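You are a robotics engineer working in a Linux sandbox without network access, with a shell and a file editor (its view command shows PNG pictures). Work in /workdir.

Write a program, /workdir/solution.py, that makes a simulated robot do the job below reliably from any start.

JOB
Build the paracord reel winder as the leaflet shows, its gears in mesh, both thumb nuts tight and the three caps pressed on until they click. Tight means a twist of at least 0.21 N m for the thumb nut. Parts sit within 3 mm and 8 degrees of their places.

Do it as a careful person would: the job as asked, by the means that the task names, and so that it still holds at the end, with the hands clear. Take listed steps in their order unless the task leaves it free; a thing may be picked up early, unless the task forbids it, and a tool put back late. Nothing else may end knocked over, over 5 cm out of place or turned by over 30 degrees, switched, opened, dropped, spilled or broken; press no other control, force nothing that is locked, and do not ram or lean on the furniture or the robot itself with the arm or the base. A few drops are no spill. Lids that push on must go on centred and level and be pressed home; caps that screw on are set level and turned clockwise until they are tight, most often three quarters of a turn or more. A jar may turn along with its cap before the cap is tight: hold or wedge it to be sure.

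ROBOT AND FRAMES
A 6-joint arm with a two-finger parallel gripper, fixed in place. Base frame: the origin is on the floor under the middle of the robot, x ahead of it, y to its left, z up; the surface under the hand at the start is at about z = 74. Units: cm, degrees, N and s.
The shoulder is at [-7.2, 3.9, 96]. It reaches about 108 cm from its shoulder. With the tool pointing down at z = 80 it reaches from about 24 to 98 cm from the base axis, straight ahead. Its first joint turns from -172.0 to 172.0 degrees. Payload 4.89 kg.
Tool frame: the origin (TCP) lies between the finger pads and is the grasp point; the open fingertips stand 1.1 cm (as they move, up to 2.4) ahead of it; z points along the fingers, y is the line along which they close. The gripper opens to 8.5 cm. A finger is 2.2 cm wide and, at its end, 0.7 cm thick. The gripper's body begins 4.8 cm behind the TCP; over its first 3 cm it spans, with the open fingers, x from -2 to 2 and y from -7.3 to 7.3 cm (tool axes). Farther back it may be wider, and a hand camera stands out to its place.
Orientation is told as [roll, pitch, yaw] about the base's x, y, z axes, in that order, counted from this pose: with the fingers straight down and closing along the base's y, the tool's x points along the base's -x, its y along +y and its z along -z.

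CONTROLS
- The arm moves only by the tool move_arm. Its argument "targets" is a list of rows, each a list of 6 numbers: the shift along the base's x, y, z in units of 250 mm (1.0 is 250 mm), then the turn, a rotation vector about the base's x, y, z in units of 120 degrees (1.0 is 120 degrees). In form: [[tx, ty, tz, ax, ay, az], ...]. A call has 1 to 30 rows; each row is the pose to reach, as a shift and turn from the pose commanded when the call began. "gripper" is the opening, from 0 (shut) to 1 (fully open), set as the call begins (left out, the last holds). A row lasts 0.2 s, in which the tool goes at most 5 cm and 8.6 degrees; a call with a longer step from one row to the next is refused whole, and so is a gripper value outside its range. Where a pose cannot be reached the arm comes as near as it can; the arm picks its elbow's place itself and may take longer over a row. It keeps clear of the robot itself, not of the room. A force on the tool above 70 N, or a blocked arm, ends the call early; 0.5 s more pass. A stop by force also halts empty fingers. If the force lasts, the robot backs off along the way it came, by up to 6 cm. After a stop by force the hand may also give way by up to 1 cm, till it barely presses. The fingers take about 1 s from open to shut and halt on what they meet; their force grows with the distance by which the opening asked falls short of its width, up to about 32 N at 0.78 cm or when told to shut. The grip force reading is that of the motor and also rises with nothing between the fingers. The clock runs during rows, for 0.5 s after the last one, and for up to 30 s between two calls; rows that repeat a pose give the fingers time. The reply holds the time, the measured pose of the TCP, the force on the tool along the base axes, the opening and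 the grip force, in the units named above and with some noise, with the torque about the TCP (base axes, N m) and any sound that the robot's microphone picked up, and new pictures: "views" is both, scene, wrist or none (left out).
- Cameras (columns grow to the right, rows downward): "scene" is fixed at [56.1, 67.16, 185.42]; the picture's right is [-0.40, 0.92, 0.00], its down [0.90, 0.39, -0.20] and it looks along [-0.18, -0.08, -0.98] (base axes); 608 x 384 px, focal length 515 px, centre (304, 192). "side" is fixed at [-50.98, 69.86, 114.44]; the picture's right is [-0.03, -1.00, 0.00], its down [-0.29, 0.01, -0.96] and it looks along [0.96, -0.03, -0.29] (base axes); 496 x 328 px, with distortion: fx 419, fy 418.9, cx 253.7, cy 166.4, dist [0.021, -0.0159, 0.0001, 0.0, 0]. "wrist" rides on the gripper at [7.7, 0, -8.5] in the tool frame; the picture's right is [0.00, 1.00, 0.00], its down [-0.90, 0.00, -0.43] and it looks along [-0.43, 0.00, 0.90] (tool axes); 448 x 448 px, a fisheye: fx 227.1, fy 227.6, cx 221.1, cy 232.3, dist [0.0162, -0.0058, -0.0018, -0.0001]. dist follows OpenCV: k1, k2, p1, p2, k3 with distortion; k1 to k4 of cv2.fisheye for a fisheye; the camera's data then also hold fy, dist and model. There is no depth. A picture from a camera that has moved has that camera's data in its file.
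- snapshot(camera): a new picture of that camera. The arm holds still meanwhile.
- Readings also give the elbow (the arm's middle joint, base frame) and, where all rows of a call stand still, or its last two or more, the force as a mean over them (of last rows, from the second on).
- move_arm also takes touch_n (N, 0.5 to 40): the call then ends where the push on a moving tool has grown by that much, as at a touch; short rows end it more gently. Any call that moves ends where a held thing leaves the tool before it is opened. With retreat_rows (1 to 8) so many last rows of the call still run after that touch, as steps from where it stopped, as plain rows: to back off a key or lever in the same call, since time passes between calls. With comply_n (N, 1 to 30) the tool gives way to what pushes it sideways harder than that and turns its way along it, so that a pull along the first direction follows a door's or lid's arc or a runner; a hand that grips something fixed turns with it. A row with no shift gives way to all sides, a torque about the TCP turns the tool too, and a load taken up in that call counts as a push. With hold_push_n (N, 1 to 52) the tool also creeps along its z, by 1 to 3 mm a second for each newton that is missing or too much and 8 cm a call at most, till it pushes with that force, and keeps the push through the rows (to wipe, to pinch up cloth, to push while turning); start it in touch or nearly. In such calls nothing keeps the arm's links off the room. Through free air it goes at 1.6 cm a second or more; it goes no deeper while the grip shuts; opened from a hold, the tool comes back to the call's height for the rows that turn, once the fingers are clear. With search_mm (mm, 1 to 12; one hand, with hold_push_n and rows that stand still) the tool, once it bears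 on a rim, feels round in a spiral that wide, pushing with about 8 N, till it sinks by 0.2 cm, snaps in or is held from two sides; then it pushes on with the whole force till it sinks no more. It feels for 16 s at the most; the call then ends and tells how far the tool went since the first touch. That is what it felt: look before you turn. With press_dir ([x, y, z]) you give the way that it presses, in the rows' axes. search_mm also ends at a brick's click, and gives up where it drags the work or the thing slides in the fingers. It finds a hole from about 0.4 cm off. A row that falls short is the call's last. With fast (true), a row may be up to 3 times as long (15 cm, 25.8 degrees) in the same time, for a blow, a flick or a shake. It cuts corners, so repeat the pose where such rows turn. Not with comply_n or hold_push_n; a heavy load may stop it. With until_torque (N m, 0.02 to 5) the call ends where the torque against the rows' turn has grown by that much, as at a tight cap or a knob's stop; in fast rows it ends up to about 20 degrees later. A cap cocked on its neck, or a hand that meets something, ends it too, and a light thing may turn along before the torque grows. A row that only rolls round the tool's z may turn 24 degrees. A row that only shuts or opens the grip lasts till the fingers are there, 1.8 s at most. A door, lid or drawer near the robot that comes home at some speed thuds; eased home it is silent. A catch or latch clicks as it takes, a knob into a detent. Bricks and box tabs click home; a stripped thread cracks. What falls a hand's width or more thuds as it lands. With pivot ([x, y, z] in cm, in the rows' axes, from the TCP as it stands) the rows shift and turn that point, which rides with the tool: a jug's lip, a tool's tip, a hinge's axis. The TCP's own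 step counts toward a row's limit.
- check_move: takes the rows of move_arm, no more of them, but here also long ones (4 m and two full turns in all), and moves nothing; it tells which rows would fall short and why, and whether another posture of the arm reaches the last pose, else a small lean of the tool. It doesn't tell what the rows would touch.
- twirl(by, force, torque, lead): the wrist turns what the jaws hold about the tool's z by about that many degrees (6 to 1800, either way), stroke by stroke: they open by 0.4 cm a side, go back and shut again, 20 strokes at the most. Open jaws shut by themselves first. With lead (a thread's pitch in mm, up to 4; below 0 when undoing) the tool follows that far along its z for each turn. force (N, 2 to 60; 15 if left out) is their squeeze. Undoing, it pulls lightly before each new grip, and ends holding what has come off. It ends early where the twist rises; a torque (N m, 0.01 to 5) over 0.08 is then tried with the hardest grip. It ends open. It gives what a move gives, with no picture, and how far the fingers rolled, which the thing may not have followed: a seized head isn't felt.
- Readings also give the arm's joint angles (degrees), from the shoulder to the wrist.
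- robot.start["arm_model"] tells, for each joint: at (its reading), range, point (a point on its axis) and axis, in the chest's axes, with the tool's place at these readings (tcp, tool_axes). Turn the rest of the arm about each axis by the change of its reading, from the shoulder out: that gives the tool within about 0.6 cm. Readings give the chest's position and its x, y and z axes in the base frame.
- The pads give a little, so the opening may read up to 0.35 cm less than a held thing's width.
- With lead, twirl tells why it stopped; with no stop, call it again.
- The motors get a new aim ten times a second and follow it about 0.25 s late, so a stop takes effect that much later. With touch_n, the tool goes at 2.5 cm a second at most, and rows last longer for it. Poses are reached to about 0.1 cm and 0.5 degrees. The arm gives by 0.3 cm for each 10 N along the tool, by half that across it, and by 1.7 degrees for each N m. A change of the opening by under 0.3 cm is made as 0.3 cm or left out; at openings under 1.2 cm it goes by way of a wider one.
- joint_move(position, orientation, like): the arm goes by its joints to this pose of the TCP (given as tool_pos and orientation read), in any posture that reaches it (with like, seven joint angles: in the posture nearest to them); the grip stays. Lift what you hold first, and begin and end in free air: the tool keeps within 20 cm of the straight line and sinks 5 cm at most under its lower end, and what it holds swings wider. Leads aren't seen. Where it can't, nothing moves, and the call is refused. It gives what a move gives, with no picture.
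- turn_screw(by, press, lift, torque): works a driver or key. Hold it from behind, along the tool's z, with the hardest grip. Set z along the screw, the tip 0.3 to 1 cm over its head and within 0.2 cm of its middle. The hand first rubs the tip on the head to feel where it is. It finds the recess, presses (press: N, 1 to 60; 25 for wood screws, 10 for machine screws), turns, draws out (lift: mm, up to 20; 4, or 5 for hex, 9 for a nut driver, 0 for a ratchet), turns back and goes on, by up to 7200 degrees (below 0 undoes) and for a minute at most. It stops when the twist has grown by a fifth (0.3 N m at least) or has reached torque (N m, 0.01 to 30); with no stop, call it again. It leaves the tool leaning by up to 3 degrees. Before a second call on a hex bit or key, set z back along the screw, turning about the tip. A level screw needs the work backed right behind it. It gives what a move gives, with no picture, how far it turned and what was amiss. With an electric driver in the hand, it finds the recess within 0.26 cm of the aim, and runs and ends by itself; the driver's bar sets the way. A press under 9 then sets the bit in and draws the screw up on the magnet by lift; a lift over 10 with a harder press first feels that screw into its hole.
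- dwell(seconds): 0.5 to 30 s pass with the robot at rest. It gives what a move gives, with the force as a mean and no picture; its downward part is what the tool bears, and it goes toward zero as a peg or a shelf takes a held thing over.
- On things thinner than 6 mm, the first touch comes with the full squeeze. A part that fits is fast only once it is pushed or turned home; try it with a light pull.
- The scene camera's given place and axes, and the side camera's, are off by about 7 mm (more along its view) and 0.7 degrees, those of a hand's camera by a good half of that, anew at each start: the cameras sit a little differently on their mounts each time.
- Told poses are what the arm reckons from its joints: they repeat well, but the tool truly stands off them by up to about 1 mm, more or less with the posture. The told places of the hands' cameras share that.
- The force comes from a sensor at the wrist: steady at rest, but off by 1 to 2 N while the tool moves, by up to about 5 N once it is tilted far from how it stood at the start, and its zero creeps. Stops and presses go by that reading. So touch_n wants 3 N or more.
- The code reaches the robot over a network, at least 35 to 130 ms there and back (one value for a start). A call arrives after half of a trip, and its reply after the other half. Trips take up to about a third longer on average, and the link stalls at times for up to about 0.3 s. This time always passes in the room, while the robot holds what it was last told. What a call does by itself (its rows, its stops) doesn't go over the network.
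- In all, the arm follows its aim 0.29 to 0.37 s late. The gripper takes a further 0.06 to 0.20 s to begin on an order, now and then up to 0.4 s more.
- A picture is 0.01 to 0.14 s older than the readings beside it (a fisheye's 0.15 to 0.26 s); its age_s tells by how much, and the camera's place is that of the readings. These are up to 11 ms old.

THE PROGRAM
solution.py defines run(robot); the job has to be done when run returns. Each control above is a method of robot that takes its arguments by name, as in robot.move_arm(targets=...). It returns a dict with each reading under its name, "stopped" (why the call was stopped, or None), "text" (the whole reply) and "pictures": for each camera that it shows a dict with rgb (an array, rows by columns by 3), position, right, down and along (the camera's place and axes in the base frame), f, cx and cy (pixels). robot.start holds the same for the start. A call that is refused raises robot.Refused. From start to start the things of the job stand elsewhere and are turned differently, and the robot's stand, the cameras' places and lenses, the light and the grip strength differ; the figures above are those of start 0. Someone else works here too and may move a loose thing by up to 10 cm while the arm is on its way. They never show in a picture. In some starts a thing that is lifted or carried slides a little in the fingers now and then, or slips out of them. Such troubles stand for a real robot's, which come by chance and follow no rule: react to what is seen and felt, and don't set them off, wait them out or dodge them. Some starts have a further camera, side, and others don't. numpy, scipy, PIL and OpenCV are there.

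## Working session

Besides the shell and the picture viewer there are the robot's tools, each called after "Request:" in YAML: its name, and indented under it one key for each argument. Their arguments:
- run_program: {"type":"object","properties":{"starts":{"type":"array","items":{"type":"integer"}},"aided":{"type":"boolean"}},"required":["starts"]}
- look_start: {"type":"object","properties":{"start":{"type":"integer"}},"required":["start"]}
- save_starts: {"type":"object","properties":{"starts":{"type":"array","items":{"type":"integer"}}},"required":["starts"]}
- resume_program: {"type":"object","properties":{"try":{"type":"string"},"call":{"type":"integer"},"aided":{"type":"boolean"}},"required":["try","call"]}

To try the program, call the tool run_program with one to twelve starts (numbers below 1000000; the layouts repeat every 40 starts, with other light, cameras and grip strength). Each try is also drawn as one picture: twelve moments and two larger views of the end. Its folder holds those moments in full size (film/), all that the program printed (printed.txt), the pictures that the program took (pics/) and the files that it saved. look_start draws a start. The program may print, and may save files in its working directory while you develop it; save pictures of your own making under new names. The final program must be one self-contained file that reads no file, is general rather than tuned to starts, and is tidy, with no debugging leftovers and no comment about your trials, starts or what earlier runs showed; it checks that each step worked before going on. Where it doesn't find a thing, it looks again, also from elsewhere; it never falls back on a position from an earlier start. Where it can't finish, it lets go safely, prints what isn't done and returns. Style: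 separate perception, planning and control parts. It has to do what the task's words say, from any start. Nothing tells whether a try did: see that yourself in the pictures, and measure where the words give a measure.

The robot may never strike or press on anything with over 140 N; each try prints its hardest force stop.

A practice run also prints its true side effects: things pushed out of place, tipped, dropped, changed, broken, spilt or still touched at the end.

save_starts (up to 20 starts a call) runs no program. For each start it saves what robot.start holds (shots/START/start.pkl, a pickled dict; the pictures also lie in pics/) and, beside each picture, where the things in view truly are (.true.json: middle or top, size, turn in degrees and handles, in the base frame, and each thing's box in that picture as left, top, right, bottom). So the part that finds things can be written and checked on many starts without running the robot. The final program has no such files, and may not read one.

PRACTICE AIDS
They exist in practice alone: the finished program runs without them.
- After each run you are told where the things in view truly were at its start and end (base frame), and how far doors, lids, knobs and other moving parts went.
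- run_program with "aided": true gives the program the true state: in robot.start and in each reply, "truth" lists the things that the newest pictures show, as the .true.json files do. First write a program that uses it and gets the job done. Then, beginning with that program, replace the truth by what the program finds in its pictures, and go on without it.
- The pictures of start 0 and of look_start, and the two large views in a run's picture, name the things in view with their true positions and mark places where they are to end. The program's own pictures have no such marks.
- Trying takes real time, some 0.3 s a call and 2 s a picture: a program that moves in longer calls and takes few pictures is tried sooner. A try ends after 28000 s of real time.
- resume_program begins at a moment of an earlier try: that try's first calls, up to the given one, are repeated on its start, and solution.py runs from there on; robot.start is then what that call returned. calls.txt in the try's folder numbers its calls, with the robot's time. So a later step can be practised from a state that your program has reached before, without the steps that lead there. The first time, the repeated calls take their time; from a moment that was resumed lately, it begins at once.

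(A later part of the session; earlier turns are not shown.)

Request:
run_program:
  starts: [187,188,189,190,191,192,193,194,195,196,197,198]

```text
start 187: the program ran to its end; ended at 990 s after 393 calls; force stops 0; side effects: none; picture: runs/054_start187/film.png
truly, at the start (base frame, cm): winder base middle [81.7, 4.6, 79.4], turned -90.0 degrees; shaft bush middle [70.3, 15.2, 74.4], turned 62.0 degrees; large gear middle [75.1, 25.0, 76.3], turned -91.0 degrees; shaft bush middle [83.9, 31.2, 74.4], turned 76.0 degrees; middle gear middle [75.5, 34.2, 75.2], turned 68.0 degrees; shaft bush middle [65.9, 37.9, 74.4], turned 124.0 degrees; small gear middle [63.7, 29.7, 76.3], turned 35.0 degrees; pillar middle [61.8, 17.1, 75.7], turned -130.0 degrees; pillar middle [97.3, 41.2, 75.7], turned 23.0 degrees; bridge plate middle [67.0, -2.6, 75.6], turned -101.0 degrees; crank middle [81.6, -23.0, 76.0], turned 73.0 degrees; winder reel middle [77.2, -34.2, 76.0], turned 66.0 degrees; cord guide middle [89.2, -26.4, 78.9], turned -87.0 degrees; shaft cap middle [70.2, -22.4, 74.7], turned 78.0 degrees; shaft cap middle [83.3, -15.3, 74.7], turned -171.0 degrees; shaft cap middle [62.9, -20.3, 74.7], turned 162.0 degrees
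truly, at the end (base frame, cm): winder base middle [81.7, 4.6, 79.4], turned -90.0 degrees; shaft bush middle [81.6, 12.0, 75.8], turned 62.0 degrees; large gear middle [81.6, 12.0, 78.6], turned -90.0 degrees; shaft bush middle [81.7, 1.6, 75.8], turned 82.0 degrees; middle gear middle [81.7, 6.2, 77.5], turned 60.0 degrees; shaft bush middle [81.7, 6.2, 75.8], turned 124.0 degrees; small gear middle [81.7, 1.7, 78.6], turned -1.0 degrees; pillar middle [81.6, 17.6, 77.1], turned -130.0 degrees; pillar middle [81.7, -4.8, 77.1], turned 24.0 degrees; bridge plate middle [81.7, 6.3, 79.2], turned -90.0 degrees; crank middle [80.0, 12.0, 81.8], turned 0.0 degrees; winder reel middle [81.7, 1.7, 81.8], turned 89.0 degrees; cord guide middle [81.7, -8.8, 78.8], turned -90.0 degrees; shaft cap middle [81.7, 6.2, 80.7], turned 78.0 degrees; shaft cap middle [81.7, 1.6, 84.7], turned -171.0 degrees; shaft cap middle [81.6, 12.0, 82.1], turned 163.0 degrees

start 188: the program ran to its end; ended at 1003 s after 386 calls; force stops 0; side effects: none; picture: runs/054_start188/film.png
truly, at the start (base frame, cm): winder base middle [74.8, 13.9, 79.4], turned -88.0 degrees; shaft bush middle [60.8, 36.9, 74.4], turned 14.0 degrees; large gear middle [74.1, 35.7, 76.3], turned -109.0 degrees; shaft bush middle [48.0, 17.9, 74.4], turned -29.0 degrees; middle gear middle [85.9, 44.6, 75.2], turned -9.0 degrees; shaft bush middle [61.7, 52.4, 74.4], turned -58.0 degrees; small gear middle [61.5, 23.5, 76.3], turned 12.0 degrees; pillar middle [64.7, 45.3, 75.7], turned -154.0 degrees; pillar middle [51.4, 53.0, 75.7], turned -11.0 degrees; bridge plate middle [54.2, 13.9, 75.6], turned -89.0 degrees; crank middle [63.7, 9.7, 76.0], turned 36.0 degrees; winder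 reel middle [54.3, -27.0, 76.0], turned 164.0 degrees; cord guide middle [64.7, -18.7, 78.9], turned -54.0 degrees; shaft cap middle [78.2, -25.9, 74.7], turned 3.0 degrees; shaft cap middle [66.2, 2.6, 74.7], turned 15.0 degrees; shaft cap middle [70.7, -25.8, 74.7], turned 117.0 degrees
truly, at the end (base frame, cm): winder base middle [74.8, 14.0, 79.4], turned -88.0 degrees; shaft bush middle [74.5, 21.3, 75.8], turned 16.0 degrees; large gear middle [74.6, 21.3, 78.6], turned -88.0 degrees; shaft bush middle [74.9, 11.0, 75.8], turned -37.0 degrees; middle gear middle [74.8, 15.6, 77.5], turned -18.0 degrees; shaft bush middle [74.8, 15.5, 75.8], turned -56.0 degrees; small gear middle [74.9, 11.0, 78.6], turned 2.0 degrees; pillar middle [75.1, 4.5, 77.1], turned -152.0 degrees; pillar middle [74.4, 26.9, 77.1], turned -9.0 degrees; bridge plate middle [74.8, 15.7, 79.2], turned -88.0 degrees; crank middle [72.9, 21.2, 81.8], turned 2.0 degrees; winder reel middle [74.9, 11.0, 81.8], turned -178.0 degrees; cord guide middle [75.2, 0.5, 78.8], turned -90.0 degrees; shaft cap middle [74.9, 11.0, 84.7], turned -25.0 degrees; shaft cap middle [74.6, 21.3, 82.1], turned 17.0 degrees; shaft cap middle [74.8, 15.5, 80.7], turned 119.0 degrees

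start 189: the program ran to its end; ended at 1021 s after 395 calls; force stops 0; side effects: none; picture: runs/054_start189/film.png
truly, at the start (base frame, cm): winder base middle [49.5, 57.8, 79.4], turned -44.0 degrees; shaft bush middle [14.7, 59.3, 74.4], turned -106.0 degrees; large gear middle [32.0, 70.7, 76.3], turned -107.0 degrees; shaft bush middle [24.1, 75.4, 74.4], turned -155.0 degrees; middle gear middle [12.7, 76.0, 75.2], turned -134.0 degrees; shaft bush middle [34.2, 79.8, 74.4], turned 157.0 degrees; small gear middle [28.9, 55.5, 76.3], turned -62.0 degrees; pillar middle [34.4, 53.4, 75.7], turned 144.0 degrees; pillar middle [18.5, 66.0, 75.7], turned -47.0 degrees; bridge plate middle [35.3, 39.8, 75.6], turned -43.0 degrees; crank middle [49.6, 25.0, 76.0], turned -73.0 degrees; winder reel middle [66.0, 29.1, 76.0], turned 14.0 degrees; cord guide middle [71.8, 39.2, 78.9], turned -70.0 degrees; shaft cap middle [65.9, 17.8, 74.7], turned 72.0 degrees; shaft cap middle [59.1, 33.9, 74.7], turned 44.0 degrees; shaft cap middle [62.3, 42.9, 74.7], turned 59.0 degrees
truly, at the end (base frame, cm): winder base middle [49.4, 57.9, 79.4], turned -44.0 degrees; shaft bush middle [51.5, 55.8, 75.8], turned -99.0 degrees; large gear middle [44.2, 63.1, 78.6], turned -135.0 degrees; shaft bush middle [44.2, 63.1, 75.8], turned -159.0 degrees; middle gear middle [48.3, 59.0, 77.5], turned -134.0 degrees; shaft bush middle [48.3, 59.0, 75.8], turned 153.0 degrees; small gear middle [51.6, 55.8, 78.6], turned -45.0 degrees; pillar middle [40.2, 66.9, 77.1], turned 139.0 degrees; pillar middle [56.2, 51.4, 77.1], turned -51.0 degrees; bridge plate middle [48.2, 59.2, 79.2], turned -44.0 degrees; crank middle [43.0, 61.9, 81.8], turned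 45.0 degrees; winder reel middle [51.7, 55.8, 81.8], turned 45.0 degrees; cord guide middle [59.0, 48.5, 78.8], turned -45.0 degrees; shaft cap middle [51.6, 55.8, 84.7], turned 77.0 degrees; shaft cap middle [48.3, 59.0, 80.7], turned 36.0 degrees; shaft cap middle [44.2, 63.1, 82.1], turned 55.0 degrees

start 190: the program ran to its end; ended at 972 s after 397 calls; force stops 0; side effects: none; picture: runs/054_start190/film.png
truly, at the start (base frame, cm): winder base middle [40.6, 56.1, 79.4], turned -37.0 degrees; shaft bush middle [3.8, 72.1, 74.4], turned 74.0 degrees; large gear middle [23.3, 70.8, 76.3], turned -42.0 degrees; shaft bush middle [24.2, 54.1, 74.4], turned 54.0 degrees; middle gear middle [15.4, 78.1, 75.2], turned -138.0 degrees; shaft bush middle [21.6, 60.3, 74.4], turned 155.0 degrees; small gear middle [28.5, 94.9, 76.3], turned 140.0 degrees; pillar middle [-3.3, 71.3, 75.7], turned -170.0 degrees; pillar middle [15.7, 59.9, 75.7], turned 118.0 degrees; bridge plate middle [27.0, 40.4, 75.6], turned -37.0 degrees; crank middle [51.7, 13.9, 76.0], turned 73.0 degrees; winder reel middle [59.0, 35.7, 76.0], turned 128.0 degrees; cord guide middle [70.5, 41.5, 78.9], turned -38.0 degrees; shaft cap middle [33.8, 46.9, 74.7], turned 45.0 degrees; shaft cap middle [49.0, 36.7, 74.7], turned 115.0 degrees; shaft cap middle [38.0, 41.3, 74.7], turned 34.0 degrees
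truly, at the end (base frame, cm): winder base middle [40.6, 56.1, 79.4], turned -37.0 degrees; shaft bush middle [34.7, 60.6, 75.8], turned 77.0 degrees; large gear middle [34.7, 60.5, 78.6], turned -37.0 degrees; shaft bush middle [43.0, 54.3, 75.8], turned 54.0 degrees; middle gear middle [39.3, 57.1, 77.5], turned -147.0 degrees; shaft bush middle [39.3, 57.1, 75.8], turned 158.0 degrees; small gear middle [43.0, 54.3, 78.6], turned 144.0 degrees; pillar middle [48.2, 50.4, 77.1], turned -167.0 degrees; pillar middle [30.2, 63.9, 77.1], turned 121.0 degrees; bridge plate middle [39.2, 57.1, 79.2], turned -37.0 degrees; crank middle [33.7, 59.3, 81.8], turned 53.0 degrees; winder reel middle [43.0, 54.3, 81.8], turned 143.0 degrees; cord guide middle [51.3, 48.0, 78.8], turned -37.0 degrees; shaft cap middle [43.0, 54.3, 84.7], turned 48.0 degrees; shaft cap middle [39.3, 57.1, 80.7], turned 118.0 degrees; shaft cap middle [34.7, 60.5, 82.1], turned 37.0 degrees

start 191: the program ran to its end; ended at 989 s after 393 calls; force stops 0; side effects: none; picture: runs/054_start191/film.png
truly, at the start (base frame, cm): winder base middle [46.5, 52.8, 79.4], turned -49.0 degrees; shaft bush middle [28.5, 88.5, 74.4], turned 122.0 degrees; large gear middle [21.5, 66.9, 76.3], turned 58.0 degrees; shaft bush middle [27.5, 54.8, 74.4], turned 56.0 degrees; middle gear middle [5.4, 68.2, 75.2], turned -150.0 degrees; shaft bush middle [31.7, 75.7, 74.4], turned 86.0 degrees; small gear middle [35.2, 47.0, 76.3], turned -8.0 degrees; pillar middle [12.5, 62.1, 75.7], turned -101.0 degrees; pillar middle [16.5, 53.0, 75.7], turned -84.0 degrees; bridge plate middle [32.9, 35.8, 75.6], turned -48.0 degrees; crank middle [41.4, 39.2, 76.0], turned -45.0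 degrees; winder reel middle [49.1, 18.4, 76.0], turned 48.0 degrees; cord guide middle [74.0, 26.1, 78.9], turned -38.0 degrees; shaft cap middle [58.0, 34.6, 74.7], turned -59.0 degrees; shaft cap middle [59.4, 17.6, 74.7], turned -113.0 degrees; shaft cap middle [60.4, 24.4, 74.7], turned -100.0 degrees
truly, at the end (base frame, cm): winder base middle [46.5, 52.8, 79.4], turned -49.0 degrees; large gear middle [41.6, 58.3, 78.6], turned 42.0 degrees; middle gear middle [45.5, 54.0, 77.5], turned -139.0 degrees; small gear middle [48.4, 50.6, 78.6], turned -50.0 degrees; pillar middle [38.0, 62.5, 77.1], turned -100.0 degrees; pillar middle [52.7, 45.7, 77.1], turned -83.0 degrees; bridge plate middle [45.4, 54.1, 79.2], turned -49.0 degrees; crank middle [40.5, 57.2, 81.8], turned 42.0 degrees; winder reel middle [48.4, 50.5, 81.8], turned 40.0 degrees; cord guide middle [55.3, 42.6, 78.8], turned -49.0 degrees; shaft cap middle [45.4, 54.0, 80.7], turned -58.0 degrees; shaft cap middle [48.4, 50.5, 84.7], turned -112.0 degrees; shaft cap middle [41.6, 58.3, 82.1], turned -100.0 degrees; thumb nut middle [52.7, 45.7, 80.3], turned -52.0 degrees; thumb nut middle [38.0, 62.5, 80.3], turned 52.0 degrees; winder leaflet middle [59.7, 63.9, 87.3], turned -45.0 degrees

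start 192: the program ran to its end; ended at 1184 s after 438 calls; force stops 0; side effects: none; picture: runs/054_start192/film.png
truly, at the start (base frame, cm): winder base middle [51.1, 52.5, 79.4], turned 140.0 degrees; shaft bush middle [40.9, 50.3, 74.4], turned 168.0 degrees; large gear middle [35.8, 72.0, 76.3], turned 171.0 degrees; shaft bush middle [22.9, 54.3, 74.4], turned -104.0 degrees; middle gear middle [15.8, 73.6, 75.2], turned -154.0 degrees; shaft bush middle [19.3, 67.6, 74.4], turned -130.0 degrees; small gear middle [24.3, 64.3, 76.3], turned -100.0 degrees; pillar middle [30.1, 56.0, 75.7], turned 69.0 degrees; pillar middle [27.4, 86.6, 75.7], turned -78.0 degrees; bridge plate middle [40.3, 41.3, 75.6], turned -39.0 degrees; crank middle [65.7, 19.8, 76.0], turned 11.0 degrees; winder reel middle [52.9, 28.7, 76.0], turned 135.0 degrees; cord guide middle [69.6, 31.0, 78.9], turned -49.0 degrees; shaft cap middle [57.3, 11.6, 74.7], turned -86.0 degrees; shaft cap middle [62.4, 33.6, 74.7], turned 69.0 degrees; shaft cap middle [41.5, 28.6, 74.7], turned 19.0 degrees
truly, at the end (base frame, cm): winder base middle [51.1, 52.5, 79.4], turned 140.0 degrees; shaft bush middle [48.8, 54.5, 75.8], turned 174.0 degrees; large gear middle [56.8, 47.9, 78.6], turned 141.0 degrees; shaft bush middle [52.3, 51.6, 75.8], turned -103.0 degrees; middle gear middle [52.4, 51.5, 77.5], turned -150.0 degrees; shaft bush middle [56.7, 47.9, 75.8], turned -129.0 degrees; small gear middle [48.8, 54.4, 78.6], turned -128.0 degrees; pillar middle [61.1, 44.3, 77.1], turned 69.0 degrees; pillar middle [43.9, 58.6, 77.1], turned -78.0 degrees; bridge plate middle [52.5, 51.5, 79.2], turned 140.0 degrees; crank middle [57.8, 49.1, 81.8], turned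 -129.0 degrees; winder reel middle [48.9, 54.4, 81.8], turned 140.0 degrees; cord guide middle [40.8, 61.2, 78.8], turned -40.0 degrees; shaft cap middle [48.8, 54.5, 84.7], turned -85.0 degrees; shaft cap middle [52.3, 51.5, 80.7], turned 68.0 degrees; shaft cap middle [56.7, 47.8, 82.1], turned 19.0 degrees

start 193: the program ran to its end; ended at 977 s after 384 calls; force stops 0; side effects: none; picture: runs/054_start193/film.png
truly, at the start (base frame, cm): winder base middle [70.4, 30.0, 79.4], turned -85.0 degrees; shaft bush middle [59.1, 27.5, 74.4], turned 85.0 degrees; large gear middle [87.9, 49.1, 76.3], turned 64.0 degrees; shaft bush middle [45.4, 53.8, 74.4], turned -22.0 degrees; middle gear middle [48.9, 46.5, 75.2], turned -103.0 degrees; shaft bush middle [53.3, 12.1, 74.4], turned 17.0 degrees; small gear middle [69.8, 51.1, 76.3], turned -92.0 degrees; pillar middle [47.2, 34.8, 75.7], turned -52.0 degrees; pillar middle [55.1, 26.3, 75.7], turned 50.0 degrees; bridge plate middle [46.9, 17.6, 75.6], turned -85.0 degrees; crank middle [58.6, 13.7, 76.0], turned -96.0 degrees; winder reel middle [63.0, 2.6, 76.0], turned -11.0 degrees; cord guide middle [68.7, -17.0, 78.9], turned -125.0 degrees; shaft cap middle [63.2, -7.2, 74.7], turned -65.0 degrees; shaft cap middle [68.8, -7.3, 74.7], turned -30.0 degrees; shaft cap middle [54.8, 1.8, 74.7], turned 171.0 degrees
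truly, at the end (base frame, cm): winder base middle [70.4, 30.0, 79.4], turned -85.0 degrees; shaft bush middle [69.7, 37.3, 75.8], turned 91.0 degrees; large gear middle [69.7, 37.3, 78.6], turned 96.0 degrees; shaft bush middle [70.2, 31.5, 75.8], turned -28.0 degrees; middle gear middle [70.2, 31.5, 77.5], turned -95.0 degrees; shaft bush middle [70.6, 27.0, 75.8], turned 12.0 degrees; small gear middle [70.6, 27.0, 78.6], turned -85.0 degrees; pillar middle [69.3, 42.8, 77.1], turned -57.0 degrees; pillar middle [71.2, 20.6, 77.1], turned 55.0 degrees; bridge plate middle [70.2, 31.7, 79.2], turned -85.0 degrees; crank middle [68.1, 37.1, 81.8], turned 6.0 degrees; winder reel middle [70.7, 26.9, 81.8], turned 5.0 degrees; cord guide middle [71.5, 16.6, 78.8], turned -85.0 degrees; shaft cap middle [70.2, 31.5, 80.7], turned -60.0 degrees; shaft cap middle [70.6, 27.0, 84.7], turned -25.0 degrees; shaft cap middle [69.7, 37.3, 82.1], turned 175.0 degrees

start 194: the program ran to its end; ended at 1000 s after 389 calls; force stops 0; side effects: none; picture: runs/054_start194/film.png
truly, at the start (base frame, cm): winder base middle [58.8, 60.0, 79.4], turned -49.0 degrees; shaft bush middle [29.5, 64.7, 74.4], turned 97.0 degrees; large gear middle [20.1, 72.9, 76.3], turned -53.0 degrees; shaft bush middle [43.2, 74.0, 74.4], turned 48.0 degrees; middle gear middle [37.2, 79.6, 75.2], turned 42.0 degrees; shaft bush middle [31.7, 74.7, 74.4], turned -157.0 degrees; small gear middle [36.5, 62.1, 76.3], turned 108.0 degrees; pillar middle [22.0, 80.8, 75.7], turned -69.0 degrees; pillar middle [47.2, 58.6, 75.7], turned -118.0 degrees; bridge plate middle [41.5, 46.0, 75.6], turned -49.0 degrees; crank middle [50.9, 50.4, 76.0], turned -46.0 degrees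; winder reel middle [74.3, 44.2, 76.0], turned -37.0 degrees; cord guide middle [89.7, 43.7, 78.9], turned -81.0 degrees; shaft cap middle [80.5, 36.5, 74.7], turned -168.0 degrees; shaft cap middle [79.8, 27.2, 74.7], turned 25.0 degrees; shaft cap middle [58.1, 28.5, 74.7], turned -80.0 degrees
truly, at the end (base frame, cm): winder base middle [58.8, 60.1, 79.4], turned -49.0 degrees; shaft bush middle [54.1, 65.6, 75.8], turned 98.0 degrees; large gear middle [54.0, 65.6, 78.6], turned -48.0 degrees; shaft bush middle [60.8, 57.8, 75.8], turned 54.0 degrees; middle gear middle [57.8, 61.2, 77.5], turned 41.0 degrees; shaft bush middle [57.8, 61.2, 75.8], turned -156.0 degrees; small gear middle [60.8, 57.8, 78.6], turned 130.0 degrees; pillar middle [50.4, 69.8, 77.1], turned -68.0 degrees; pillar middle [65.1, 52.9, 77.1], turned -117.0 degrees; bridge plate middle [57.7, 61.4, 79.2], turned -49.0 degrees; crank middle [52.8, 64.5, 81.8], turned 42.0 degrees; winder reel middle [60.8, 57.7, 81.8], turned -50.0 degrees; cord guide middle [67.6, 49.9, 78.8], turned -49.0 degrees; shaft cap middle [57.8, 61.2, 80.7], turned -168.0 degrees; shaft cap middle [60.8, 57.8, 84.7], turned 36.0 degrees; shaft cap middle [54.0, 65.6, 82.1], turned -78.0 degrees

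start 195: the program ran to its end; ended at 1109 s after 434 calls; force stops 0; side effects: none; picture: runs/054_start195/film.png
truly, at the start (base frame, cm): winder base middle [53.1, 47.5, 79.4], turned -44.0 degrees; shaft bush middle [22.8, 63.6, 74.4], turned -83.0 degrees; large gear middle [32.5, 48.1, 76.3], turned -76.0 degrees; shaft bush middle [24.4, 41.4, 74.4], turned -166.0 degrees; middle gear middle [17.8, 49.4, 75.2], turned 58.0 degrees; shaft bush middle [28.0, 65.7, 74.4], turned -75.0 degrees; small gear middle [24.7, 77.0, 76.3], turned -113.0 degrees; pillar middle [8.0, 57.7, 75.7], turned 178.0 degrees; pillar middle [38.7, 77.7, 75.7], turned 7.0 degrees; bridge plate middle [40.2, 27.8, 75.6], turned -47.0 degrees; crank middle [50.9, 33.4, 76.0], turned 88.0 degrees; winder reel middle [61.5, 24.5, 76.0], turned 14.0 degrees; cord guide middle [75.3, 21.8, 78.9], turned -66.0 degrees; shaft cap middle [69.5, 14.2, 74.7], turned -88.0 degrees; shaft cap middle [80.7, 37.4, 74.7], turned 37.0 degrees; shaft cap middle [58.0, 11.1, 74.7], turned -12.0 degrees
truly, at the end (base frame, cm): winder base middle [53.1, 47.5, 79.4], turned -44.0 degrees; shaft bush middle [55.2, 45.5, 75.8], turned -80.0 degrees; large gear middle [47.8, 52.7, 78.6], turned -41.0 degrees; shaft bush middle [52.0, 48.7, 75.8], turned -171.0 degrees; middle gear middle [52.0, 48.6, 77.5], turned 64.0 degrees; shaft bush middle [47.9, 52.7, 75.8], turned -81.0 degrees; small gear middle [55.3, 45.5, 78.6], turned -134.0 degrees; pillar middle [59.9, 40.9, 77.1], turned 173.0 degrees; pillar middle [43.9, 56.6, 77.1], turned 3.0 degrees; bridge plate middle [51.9, 48.7, 79.2], turned -44.0 degrees; crank middle [46.7, 51.5, 81.8], turned 49.0 degrees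; winder reel middle [55.3, 45.5, 81.8], turned 46.0 degrees; cord guide middle [62.7, 38.2, 78.8], turned -44.0 degrees; shaft cap middle [55.2, 45.4, 84.7], turned -93.0 degrees; shaft cap middle [47.9, 52.7, 82.1], turned 32.0 degrees; shaft cap middle [52.0, 48.6, 80.7], turned -6.0 degrees

start 196: the program ran to its end; ended at 1010 s after 401 calls; force stops 0; side effects: none; picture: runs/054_start196/film.png
truly, at the start (base frame, cm): winder base middle [54.0, 48.5, 79.4], turned -35.0 degrees; shaft bush middle [25.5, 69.0, 74.4], turned -140.0 degrees; large gear middle [39.7, 82.0, 76.3], turned 22.0 degrees; shaft bush middle [20.5, 70.1, 74.4], turned 46.0 degrees; middle gear middle [17.2, 64.3, 75.2], turned 27.0 degrees; shaft bush middle [23.6, 59.9, 74.4], turned 14.0 degrees; small gear middle [18.6, 51.8, 76.3], turned 82.0 degrees; pillar middle [28.2, 57.8, 75.7], turned 89.0 degrees; pillar middle [28.8, 52.8, 75.7], turned 106.0 degrees; bridge plate middle [39.3, 37.1, 75.6], turned -45.0 degrees; crank middle [37.5, 67.9, 76.0], turned -70.0 degrees; winder reel middle [78.1, 25.0, 76.0], turned -61.0 degrees; cord guide middle [72.8, 35.4, 78.9], turned -31.0 degrees; shaft cap middle [54.4, 31.1, 74.7], turned -85.0 degrees; shaft cap middle [63.3, 24.1, 74.7], turned -41.0 degrees; shaft cap middle [39.3, 48.2, 74.7], turned 37.0 degrees
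truly, at the end (base frame, cm): winder base middle [54.0, 48.5, 79.4], turned -35.0 degrees; shaft bush middle [48.1, 52.8, 75.8], turned -135.0 degrees; large gear middle [48.0, 52.8, 78.6], turned 55.0 degrees; shaft bush middle [56.5, 46.8, 75.8], turned 57.0 degrees; middle gear middle [52.8, 49.4, 77.5], turned 35.0 degrees; shaft bush middle [52.7, 49.4, 75.8], turned 18.0 degrees; small gear middle [56.5, 46.8, 78.6], turned 55.0 degrees; pillar middle [43.4, 56.0, 77.1], turned 93.0 degrees; pillar middle [61.8, 43.0, 77.1], turned 111.0 degrees; bridge plate middle [52.7, 49.5, 79.2], turned -35.0 degrees; crank middle [47.1, 51.4, 81.8], turned 55.0 degrees; winder reel middle [56.5, 46.7, 81.8], turned -35.0 degrees; cord guide middle [65.0, 40.7, 78.8], turned -36.0 degrees; shaft cap middle [48.0, 52.7, 82.1], turned -81.0 degrees; shaft cap middle [52.7, 49.4, 80.7], turned -37.0 degrees; shaft cap middle [56.5, 46.8, 84.7], turned 52.0 degrees

start 197: the program ran to its end; ended at 1006 s after 389 calls; force stops 0; side effects: none; picture: runs/054_start197/film.png
truly, at the start (base frame, cm): winder base middle [60.2, 59.3, 79.4], turned -48.0 degrees; shaft bush middle [27.9, 73.8, 74.4], turned 171.0 degrees; large gear middle [24.6, 65.9, 76.3], turned 123.0 degrees; shaft bush middle [34.5, 64.4, 74.4], turned 122.0 degrees; middle gear middle [30.6, 81.5, 75.2], turned -65.0 degrees; shaft bush middle [21.1, 77.7, 74.4], turned -99.0 degrees; small gear middle [44.8, 89.2, 76.3], turned -142.0 degrees; pillar middle [39.5, 80.5, 75.7], turned -172.0 degrees; pillar middle [43.2, 60.3, 75.7], turned 40.0 degrees; bridge plate middle [44.7, 46.4, 75.6], turned -45.0 degrees; crank middle [51.0, 52.3, 76.0], turned -174.0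 degrees; winder reel middle [74.9, 31.0, 76.0], turned -12.0 degrees; cord guide middle [84.0, 35.4, 78.9], turned -59.0 degrees; shaft cap middle [54.0, 31.1, 74.7], turned 50.0 degrees; shaft cap middle [60.2, 42.5, 74.7], turned 3.0 degrees; shaft cap middle [79.3, 24.5, 74.7], turned -156.0 degrees
truly, at the end (base frame, cm): winder base middle [60.2, 59.3, 79.4], turned -48.0 degrees; shaft bush middle [59.2, 60.4, 75.8], turned 173.0 degrees; large gear middle [55.3, 64.7, 78.6], turned 132.0 degrees; shaft bush middle [55.3, 64.7, 75.8], turned 124.0 degrees; middle gear middle [59.2, 60.4, 77.5], turned -58.0 degrees; shaft bush middle [62.2, 57.0, 75.8], turned -103.0 degrees; small gear middle [62.2, 57.1, 78.6], turned -138.0 degrees; pillar middle [51.6, 68.9, 77.1], turned -170.0 degrees; pillar middle [66.5, 52.3, 77.1], turned 42.0 degrees; bridge plate middle [59.0, 60.6, 79.2], turned -48.0 degrees; crank middle [54.0, 63.7, 81.8], turned 42.0 degrees; winder reel middle [62.2, 57.1, 81.8], turned -48.0 degrees; cord guide middle [69.2, 49.2, 78.8], turned -48.0 degrees; shaft cap middle [55.3, 64.7, 82.1], turned 52.0 degrees; shaft cap middle [59.2, 60.4, 80.7], turned 6.0 degrees; shaft cap middle [62.2, 57.1, 84.7], turned 166.0 degrees

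start 198: the program ran to its end; ended at 991 s after 390 calls; force stops 0; side effects: none; picture: runs/054_start198/film.png
truly, at the start (base frame, cm): winder base middle [56.7, 61.1, 79.4], turned -51.0 degrees; shaft bush middle [46.4, 54.7, 74.4], turned -92.0 degrees; large gear middle [23.6, 65.0, 76.3], turned 41.0 degrees; shaft bush middle [38.9, 71.2, 74.4], turned -124.0 degrees; middle gear middle [26.9, 75.8, 75.2], turned 49.0 degrees; shaft bush middle [37.1, 80.8, 74.4], turned 57.0 degrees; small gear middle [46.6, 95.0, 76.3], turned -16.0 degrees; pillar middle [31.3, 83.4, 75.7], turned -117.0 degrees; pillar middle [42.7, 77.2, 75.7], turned 2.0 degrees; bridge plate middle [43.2, 46.7, 75.6], turned -53.0 degrees; crank middle [55.4, 48.8, 76.0], turned -38.0 degrees; winder reel middle [72.4, 24.4, 76.0], turned -139.0 degrees; cord guide middle [84.7, 36.0, 78.9], turned -49.0 degrees; shaft cap middle [59.1, 34.9, 74.7], turned 125.0 degrees; shaft cap middle [77.8, 43.8, 74.7], turned 19.0 degrees; shaft cap middle [68.2, 41.9, 74.7], turned 162.0 degrees
truly, at the end (base frame, cm): winder base middle [56.7, 61.1, 79.4], turned -50.0 degrees; shaft bush middle [58.6, 58.8, 75.8], turned -95.0 degrees; large gear middle [52.0, 66.8, 78.6], turned 39.0 degrees; shaft bush middle [55.7, 62.3, 75.8], turned -125.0 degrees; middle gear middle [55.7, 62.3, 77.5], turned 60.0 degrees; shaft bush middle [52.0, 66.8, 75.8], turned 56.0 degrees; small gear middle [58.6, 58.8, 78.6], turned -50.0 degrees; pillar middle [48.4, 71.0, 77.1], turned -118.0 degrees; pillar middle [62.7, 53.9, 77.1], turned 1.0 degrees; bridge plate middle [55.6, 62.4, 79.2], turned -50.0 degrees; crank middle [50.7, 65.7, 81.8], turned 39.0 degrees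; winder reel middle [58.6, 58.9, 81.8], turned -140.0 degrees; cord guide middle [65.3, 50.7, 78.8], turned 130.0 degrees; shaft cap middle [55.7, 62.3, 80.7], turned 123.0 degrees; shaft cap middle [52.0, 66.8, 82.1], turned 18.0 degrees; shaft cap middle [58.6, 58.8, 84.7], turned 162.0 degrees
```

```bash
cd /workdir && ls runs | tail -15 && cmp solution.py bak/final_054.py && echo same && ls runs/054_start192 && cat runs/054_start192/printed.txt | head -20 && wc -l solution.py
```

```text
053_start184
053_start185
053_start186
054_start187
054_start188
054_start189
054_start190
054_start191
054_start192
054_start193
054_start194
054_start195
054_start196
054_start197
054_start198
same
calls.txt
film
film.png
pics
printed.txt
solution.py
2561 solution.py
```

View /workdir/runs/054_start192/film.png

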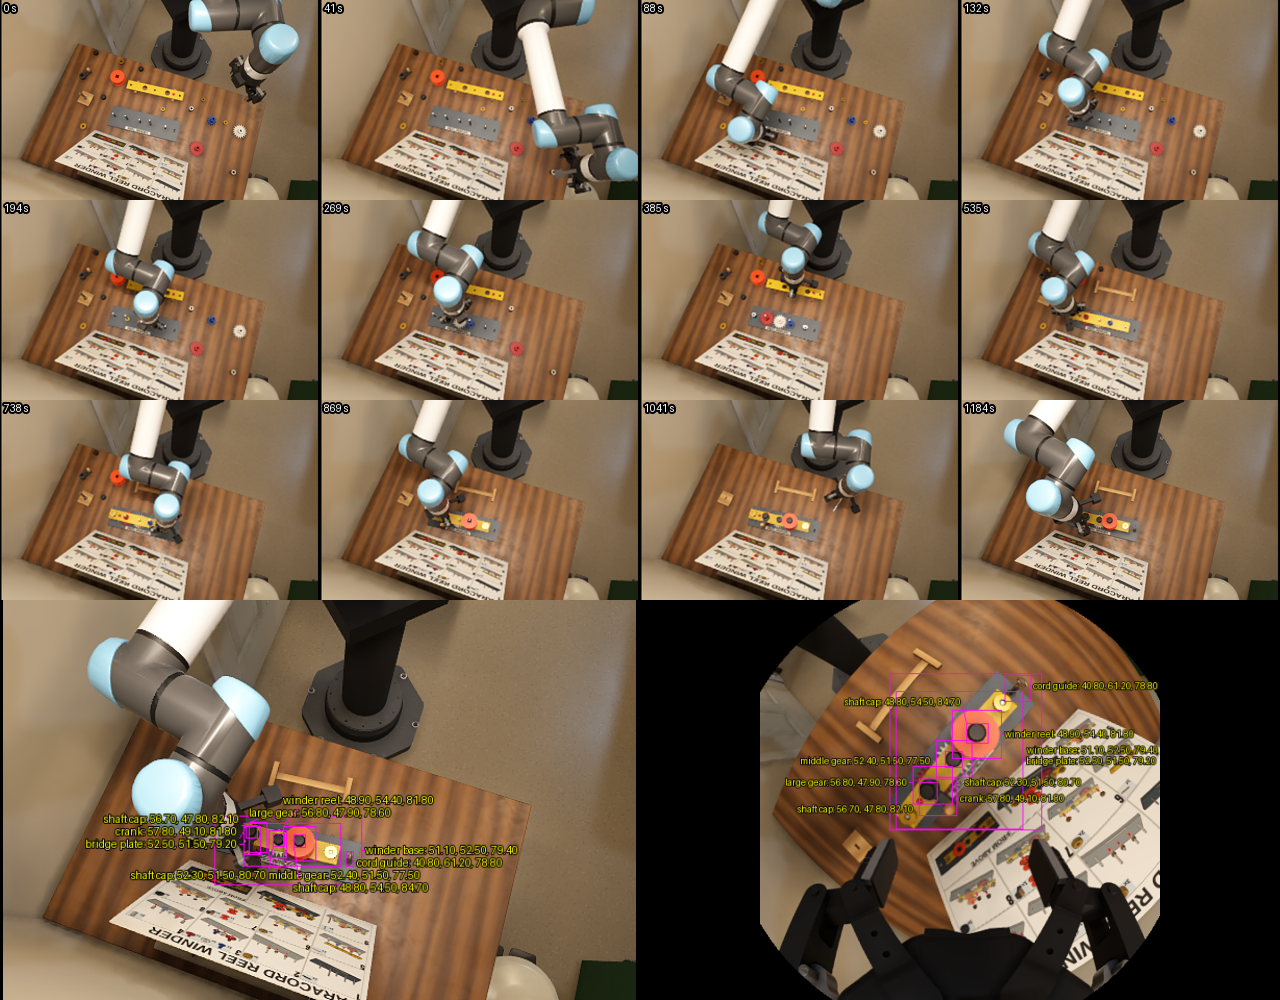

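```bash
cd /workdir && head -30 runs/054_start192/calls.txt; ls runs/054_start192/film; ls runs/054_start192/pics | wc -l; for s in 187 188 189 190 191 192 193 194 195 196 197 198; do echo $s $(wc -l < runs/054_start$s/calls.txt) $(wc -c < runs/054_start$s/printed.txt); done
```

```text
1 1.3 s move_arm
2 4.4 s move_arm
3 5.4 s move_arm
4 9.1 s move_arm
5 11.8 s move_arm
6 15.5 s move_arm
7 16.5 s move_arm
8 20.2 s move_arm
9 21.4 s move_arm
10 25.1 s move_arm
11 26.1 s move_arm
12 28.8 s move_arm
13 29.8 s move_arm
14 33.0 s move_arm
15 34.0 s move_arm
16 36.7 s move_arm
17 37.7 s move_arm
18 41.2 s move_arm
19 42.2 s move_arm
20 45.9 s move_arm
21 47.4 s move_arm
22 52.7 s move_arm
23 55.2 s move_arm
24 56.2 s move_arm
25 58.7 s move_arm
26 59.7 s move_arm
27 62.4 s move_arm
28 63.4 s move_arm
29 67.0 s move_arm
30 68.0 s move_arm
00_0s.png
01_41s.png
02_88s.png
03_132s.png
04_194s.png
05_269s.png
06_385s.png
07_535s.png
08_738s.png
09_869s.png
10_1041s.png
11_1184s.png
208
187 393 0
188 386 0
189 395 0
190 397 0
191 393 0
192 438 0
193 384 0
194 389 0
195 434 0
196 401 0
197 389 0
198 390 0
```

```bash
cd /workdir && ls runs/054_start192/pics | tail -8; python3 - <<'E'
import glob,cv2,numpy as np
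ims=[]
for s in range(187,199):
    f=sorted(glob.glob(f'runs/054_start{s}/pics/*wrist.png'))[-1]
    im=cv2.imread(f)
    c=im[40:300,90:350]
    c=cv2.resize(c,(390,390),interpolation=cv2.INTER_CUBIC)
    cv2.putText(c,str(s),(5,20),0,0.7,(0,255,0),2)
    ims.append(c)
cv2.imwrite('/tmp/ends054.png',np.vstack([np.hstack(ims[i:i+4]) for i in range(0,12,4)]))
E
for s in 187 188 189 190 191 192 193 194 195 196 197 198; do echo $s $(awk '{print $4}' runs/054_start$s/calls.txt | sort | uniq -c | tr '\n' ' '); done; grep -v "move_arm$" runs/054_start192/calls.txt | head -60
```

```text
480_wrist.json
480_wrist.png
482_wrist.json
482_wrist.png
488_wrist.json
488_wrist.png
494_wrist.json
494_wrist.png
187 393 move_arm
188 386 move_arm
189 395 move_arm
190 397 move_arm
191 393 move_arm
192 438 move_arm
193 384 move_arm
194 389 move_arm
195 434 move_arm
196 401 move_arm
197 389 move_arm
198 390 move_arm
```

View /tmp/ends054.png

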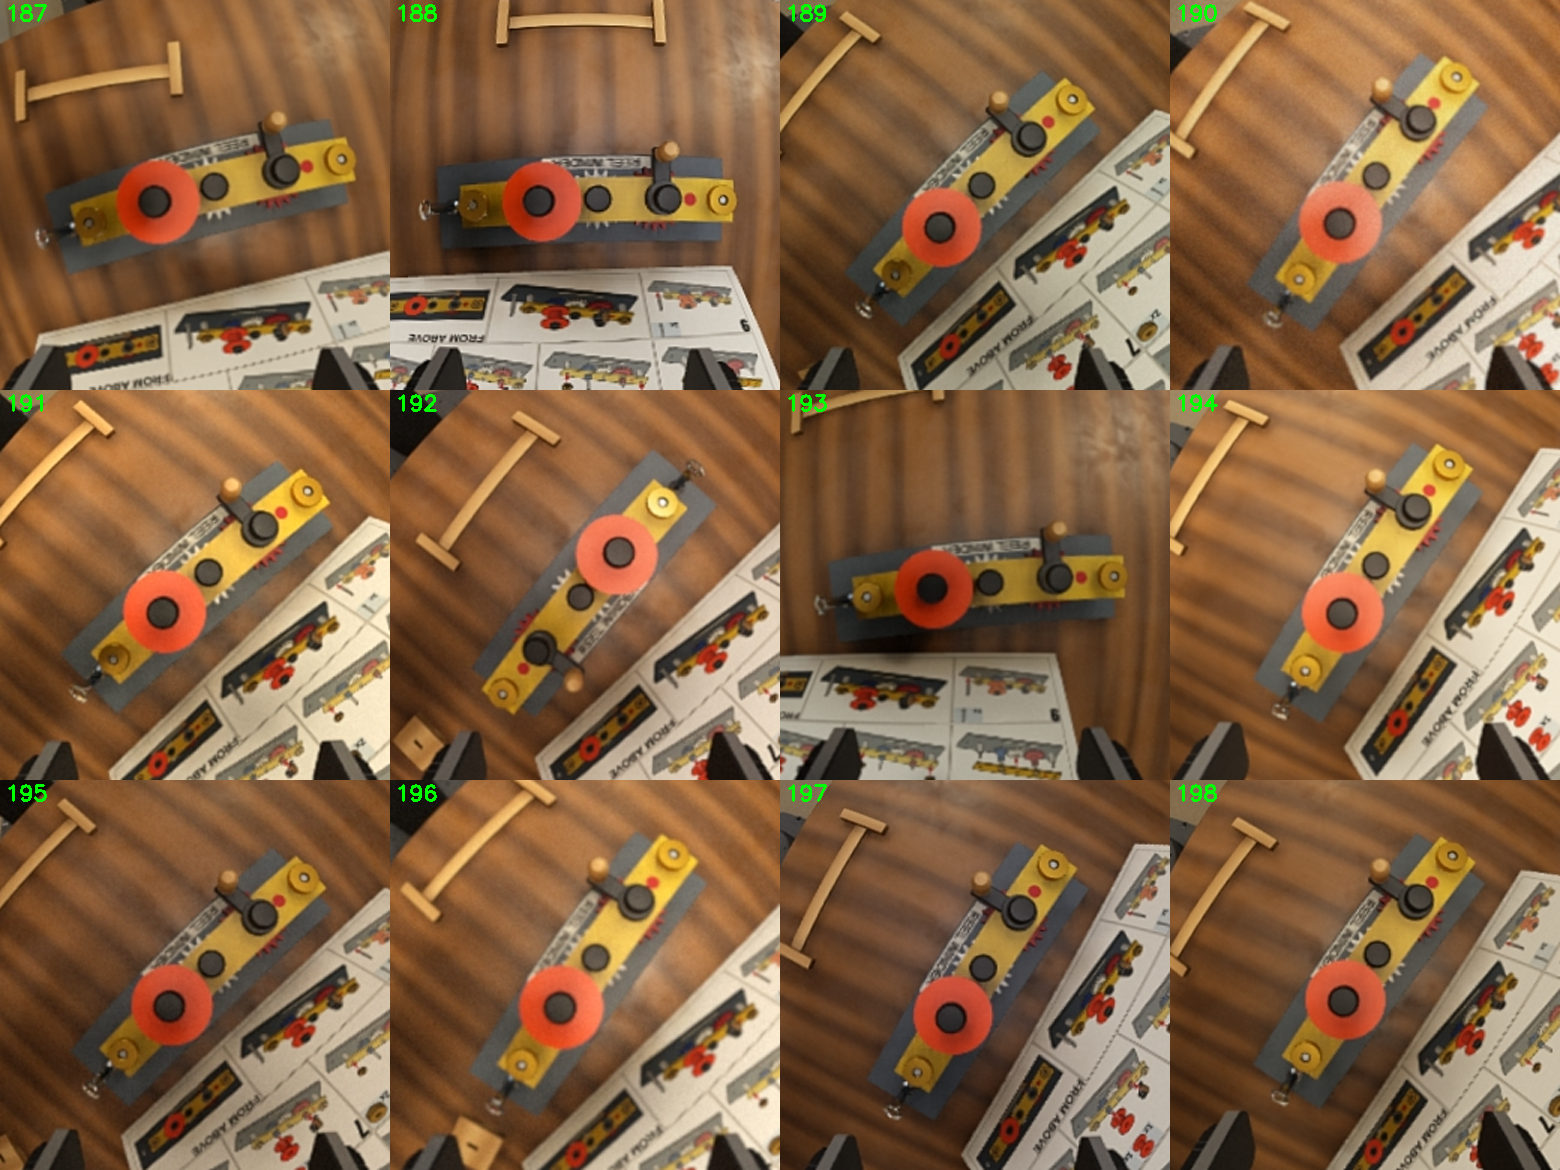

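```bash
cd /workdir && python3 - <<'E'
import glob,cv2,numpy as np,os
for s in (192,195):
    fs=sorted(glob.glob(f'runs/054_start{s}/pics/*wrist.png'))
    print(s,len(fs))
    ims=[]
    for f in fs[10:]:
        im=cv2.resize(cv2.imread(f),(196,196),interpolation=cv2.INTER_AREA)
        cv2.putText(im,os.path.basename(f)[:3],(2,14),0,0.5,(0,255,0),1)
        ims.append(im)
    while len(ims)%10: ims.append(np.zeros_like(ims[0]))
    cv2.imwrite(f'/tmp/sheet{s}.png',np.vstack([np.hstack(ims[i:i+10]) for i in range(0,len(ims),10)]))
for s in range(187,199):
    print(s,len(glob.glob(f'runs/054_start{s}/pics/*wrist.png')),len(glob.glob(f'runs/054_start{s}/pics/*scene.png')))
E
```

```text
192 102
195 102
187 88 1
188 86 1
189 86 1
190 89 1
191 89 1
192 102 1
193 86 1
194 88 1
195 102 1
196 90 1
197 88 1
198 86 1
```

View /tmp/sheet192.png

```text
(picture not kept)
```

View /tmp/sheet195.png

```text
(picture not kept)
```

```bash
cd /workdir && python3 - <<'E'
import glob,cv2,numpy as np,os
ims=[]
for s,k in [(192,429),(192,431),(192,440),(192,455),(192,457),(192,480),(192,482),(195,477)]:
    im=cv2.imread(f'runs/054_start{s}/pics/{k:03d}_wrist.png')[110:370,90:350]
    im=cv2.convertScaleAbs(cv2.resize(im,(440,440),interpolation=cv2.INTER_CUBIC),alpha=1.6)
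    cv2.putText(im,f'{s}:{k}',(2,18),0,0.7,(0,255,0),2); ims.append(im)
cv2.imwrite('/tmp/g192.png',np.vstack([np.hstack(ims[:4]),np.hstack(ims[4:])]))
for s in range(187,199):
    fs=sorted(int(os.path.basename(f)[:3]) for f in glob.glob(f'runs/054_start{s}/pics/*wrist.png'))
    print(s,len(fs),' '.join(str(d) for d in np.diff(fs)))
E
grep -n "guide" solution.py | head -80
```

```text
187 88 2 3 3 2 3 3 2 3 2 3 5 2 3 2 3 2 9 4 3 8 3 3 2 4 2 8 2 4 2 7 2 4 2 7 2 4 2 6 2 4 2 6 2 3 3 7 2 3 2 6 2 4 2 10 11 3 3 5 68 4 2 5 67 3 2 6 2 3 2 5 3 3 2 6 2 3 3 6 2 3 2 8 3 3 2 4 6
188 86 2 3 3 2 3 3 2 3 3 2 5 2 3 2 3 2 9 4 3 8 3 4 2 8 2 4 2 7 2 4 2 6 2 4 2 6 2 4 2 7 2 4 2 7 2 3 3 6 3 3 2 8 11 3 3 4 68 4 2 4 67 3 2 6 2 3 2 5 3 3 2 6 2 3 3 7 2 3 2 8 2 3 2 4 6
189 86 2 3 3 2 3 3 2 3 3 2 5 2 3 2 3 2 9 4 3 8 3 4 2 8 2 4 2 7 2 4 2 8 2 4 2 6 2 4 2 7 2 4 2 7 2 3 3 6 3 3 2 8 11 4 2 4 72 3 2 5 68 3 2 5 4 3 2 5 2 3 2 7 2 3 2 8 4 3 2 8 2 4 2 4 6
190 89 4 2 3 3 3 2 3 3 2 3 5 2 3 2 3 2 9 4 5 3 4 3 7 3 3 3 7 4 3 2 7 2 4 2 7 2 4 2 6 3 4 2 7 2 3 3 6 3 3 4 6 2 4 2 8 11 3 2 5 68 3 2 4 67 3 2 6 2 3 2 5 2 4 2 5 2 3 2 7 2 3 2 6 2 3 3 5 6
191 89 2 2 3 3 3 2 3 3 2 3 3 2 3 2 3 2 9 4 3 8 3 4 2 8 2 4 2 7 2 4 2 8 2 4 4 3 3 2 5 2 4 2 7 2 4 2 7 2 3 2 5 2 4 2 8 11 3 2 5 69 3 2 6 67 3 2 5 2 4 2 5 2 3 2 7 2 3 2 7 2 4 2 6 2 3 2 5 6
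192 102 2 3 3 2 3 3 2 3 2 3 5 2 3 2 3 2 9 4 3 8 3 4 2 8 2 4 2 7 2 4 2 8 2 4 2 6 3 3 2 7 3 3 2 7 4 3 2 7 2 3 4 8 11 3 2 6 68 3 2 5 68 3 2 4 2 4 2 5 2 3 2 7 2 3 2 7 2 4 2 6 2 3 2 9 2 2 2 3 3 3 2 8 2 2 3 3 2 3 2 6 6
193 86 2 3 3 2 3 3 2 3 2 3 5 2 3 2 3 2 9 4 3 8 3 4 2 8 2 4 2 7 2 4 2 8 2 4 2 6 2 4 2 6 2 4 2 7 2 3 3 6 3 3 2 7 11 4 3 5 70 3 2 5 67 3 2 5 4 3 2 4 2 3 2 7 2 3 2 5 2 4 2 5 2 3 2 5 6
194 88 2 3 3 2 3 3 2 3 2 3 5 3 2 3 3 2 9 4 3 8 3 4 2 8 2 4 2 7 2 4 2 7 2 4 2 6 2 4 2 6 2 4 2 7 2 2 3 3 2 7 2 3 3 6 12 3 2 6 69 3 2 6 67 3 2 5 2 3 3 4 2 3 2 7 2 3 2 4 3 3 3 7 2 3 2 4 7
195 102 2 3 3 2 3 3 2 3 2 3 5 2 3 2 3 2 9 4 3 8 3 4 2 8 2 4 2 7 2 4 2 6 2 3 2 4 4 3 2 8 2 3 3 5 3 3 2 7 2 4 2 7 2 3 4 6 2 4 2 9 11 3 2 4 68 3 3 4 67 3 2 4 3 3 3 5 2 3 2 6 3 3 2 5 2 2 2 3 4 3 2 8 2 4 2 6 2 3 2 5 7
196 90 2 3 3 2 3 3 2 3 2 3 5 2 3 2 3 2 9 4 3 8 3 4 2 8 2 4 2 8 2 4 4 3 3 2 7 2 4 2 6 2 2 4 2 6 2 3 3 6 3 3 2 7 2 4 2 8 11 3 2 5 68 3 2 7 67 3 2 6 3 3 2 6 2 3 2 6 2 3 3 7 2 3 2 6 4 3 2 4 6
197 88 2 3 3 2 3 3 2 3 2 3 5 2 3 2 3 2 9 3 3 4 2 7 3 4 2 8 2 4 2 7 2 4 2 7 2 4 2 6 2 4 2 6 2 3 3 6 3 3 2 7 2 4 2 8 11 3 2 6 68 3 2 6 68 3 2 5 4 3 2 5 2 3 2 7 2 3 2 4 3 4 2 6 2 3 2 5 6
198 86 4 2 3 3 3 3 2 3 3 2 5 2 3 2 3 2 9 4 3 8 2 4 3 7 2 4 2 7 2 4 2 8 2 4 2 6 2 4 2 7 2 4 2 6 2 3 2 7 2 4 2 8 11 3 2 6 68 3 3 5 67 3 2 6 2 3 2 5 3 3 2 6 2 3 2 9 2 3 2 6 3 3 3 4 6
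547:def guide_shape():
555:    """The wooden block in which the cord guide stands."""
633:GUIDE = Kind("cord guide", guide_shape(), 4.0, 8.9, (1.2, 2.7, 0.95), PALE_WOOD + STEEL + BLACK,
1650:    Of the parts that do not stand level only the cord guide goes there at once: it cannot be stood on the table first.
2305:        """Lowers the part from over its seat and works it in where it is held up; the smooth cord guide bears only a light push."""
2364:    def seat_guide(self, step):
2366:            raise Trouble("the cord guide does not stand in its slot")
2458:        """Sets the held part on its seat and sees that it stays there; the caps and the guide are felt for later."""
2481:            self.hand.seat_guide(step)
```

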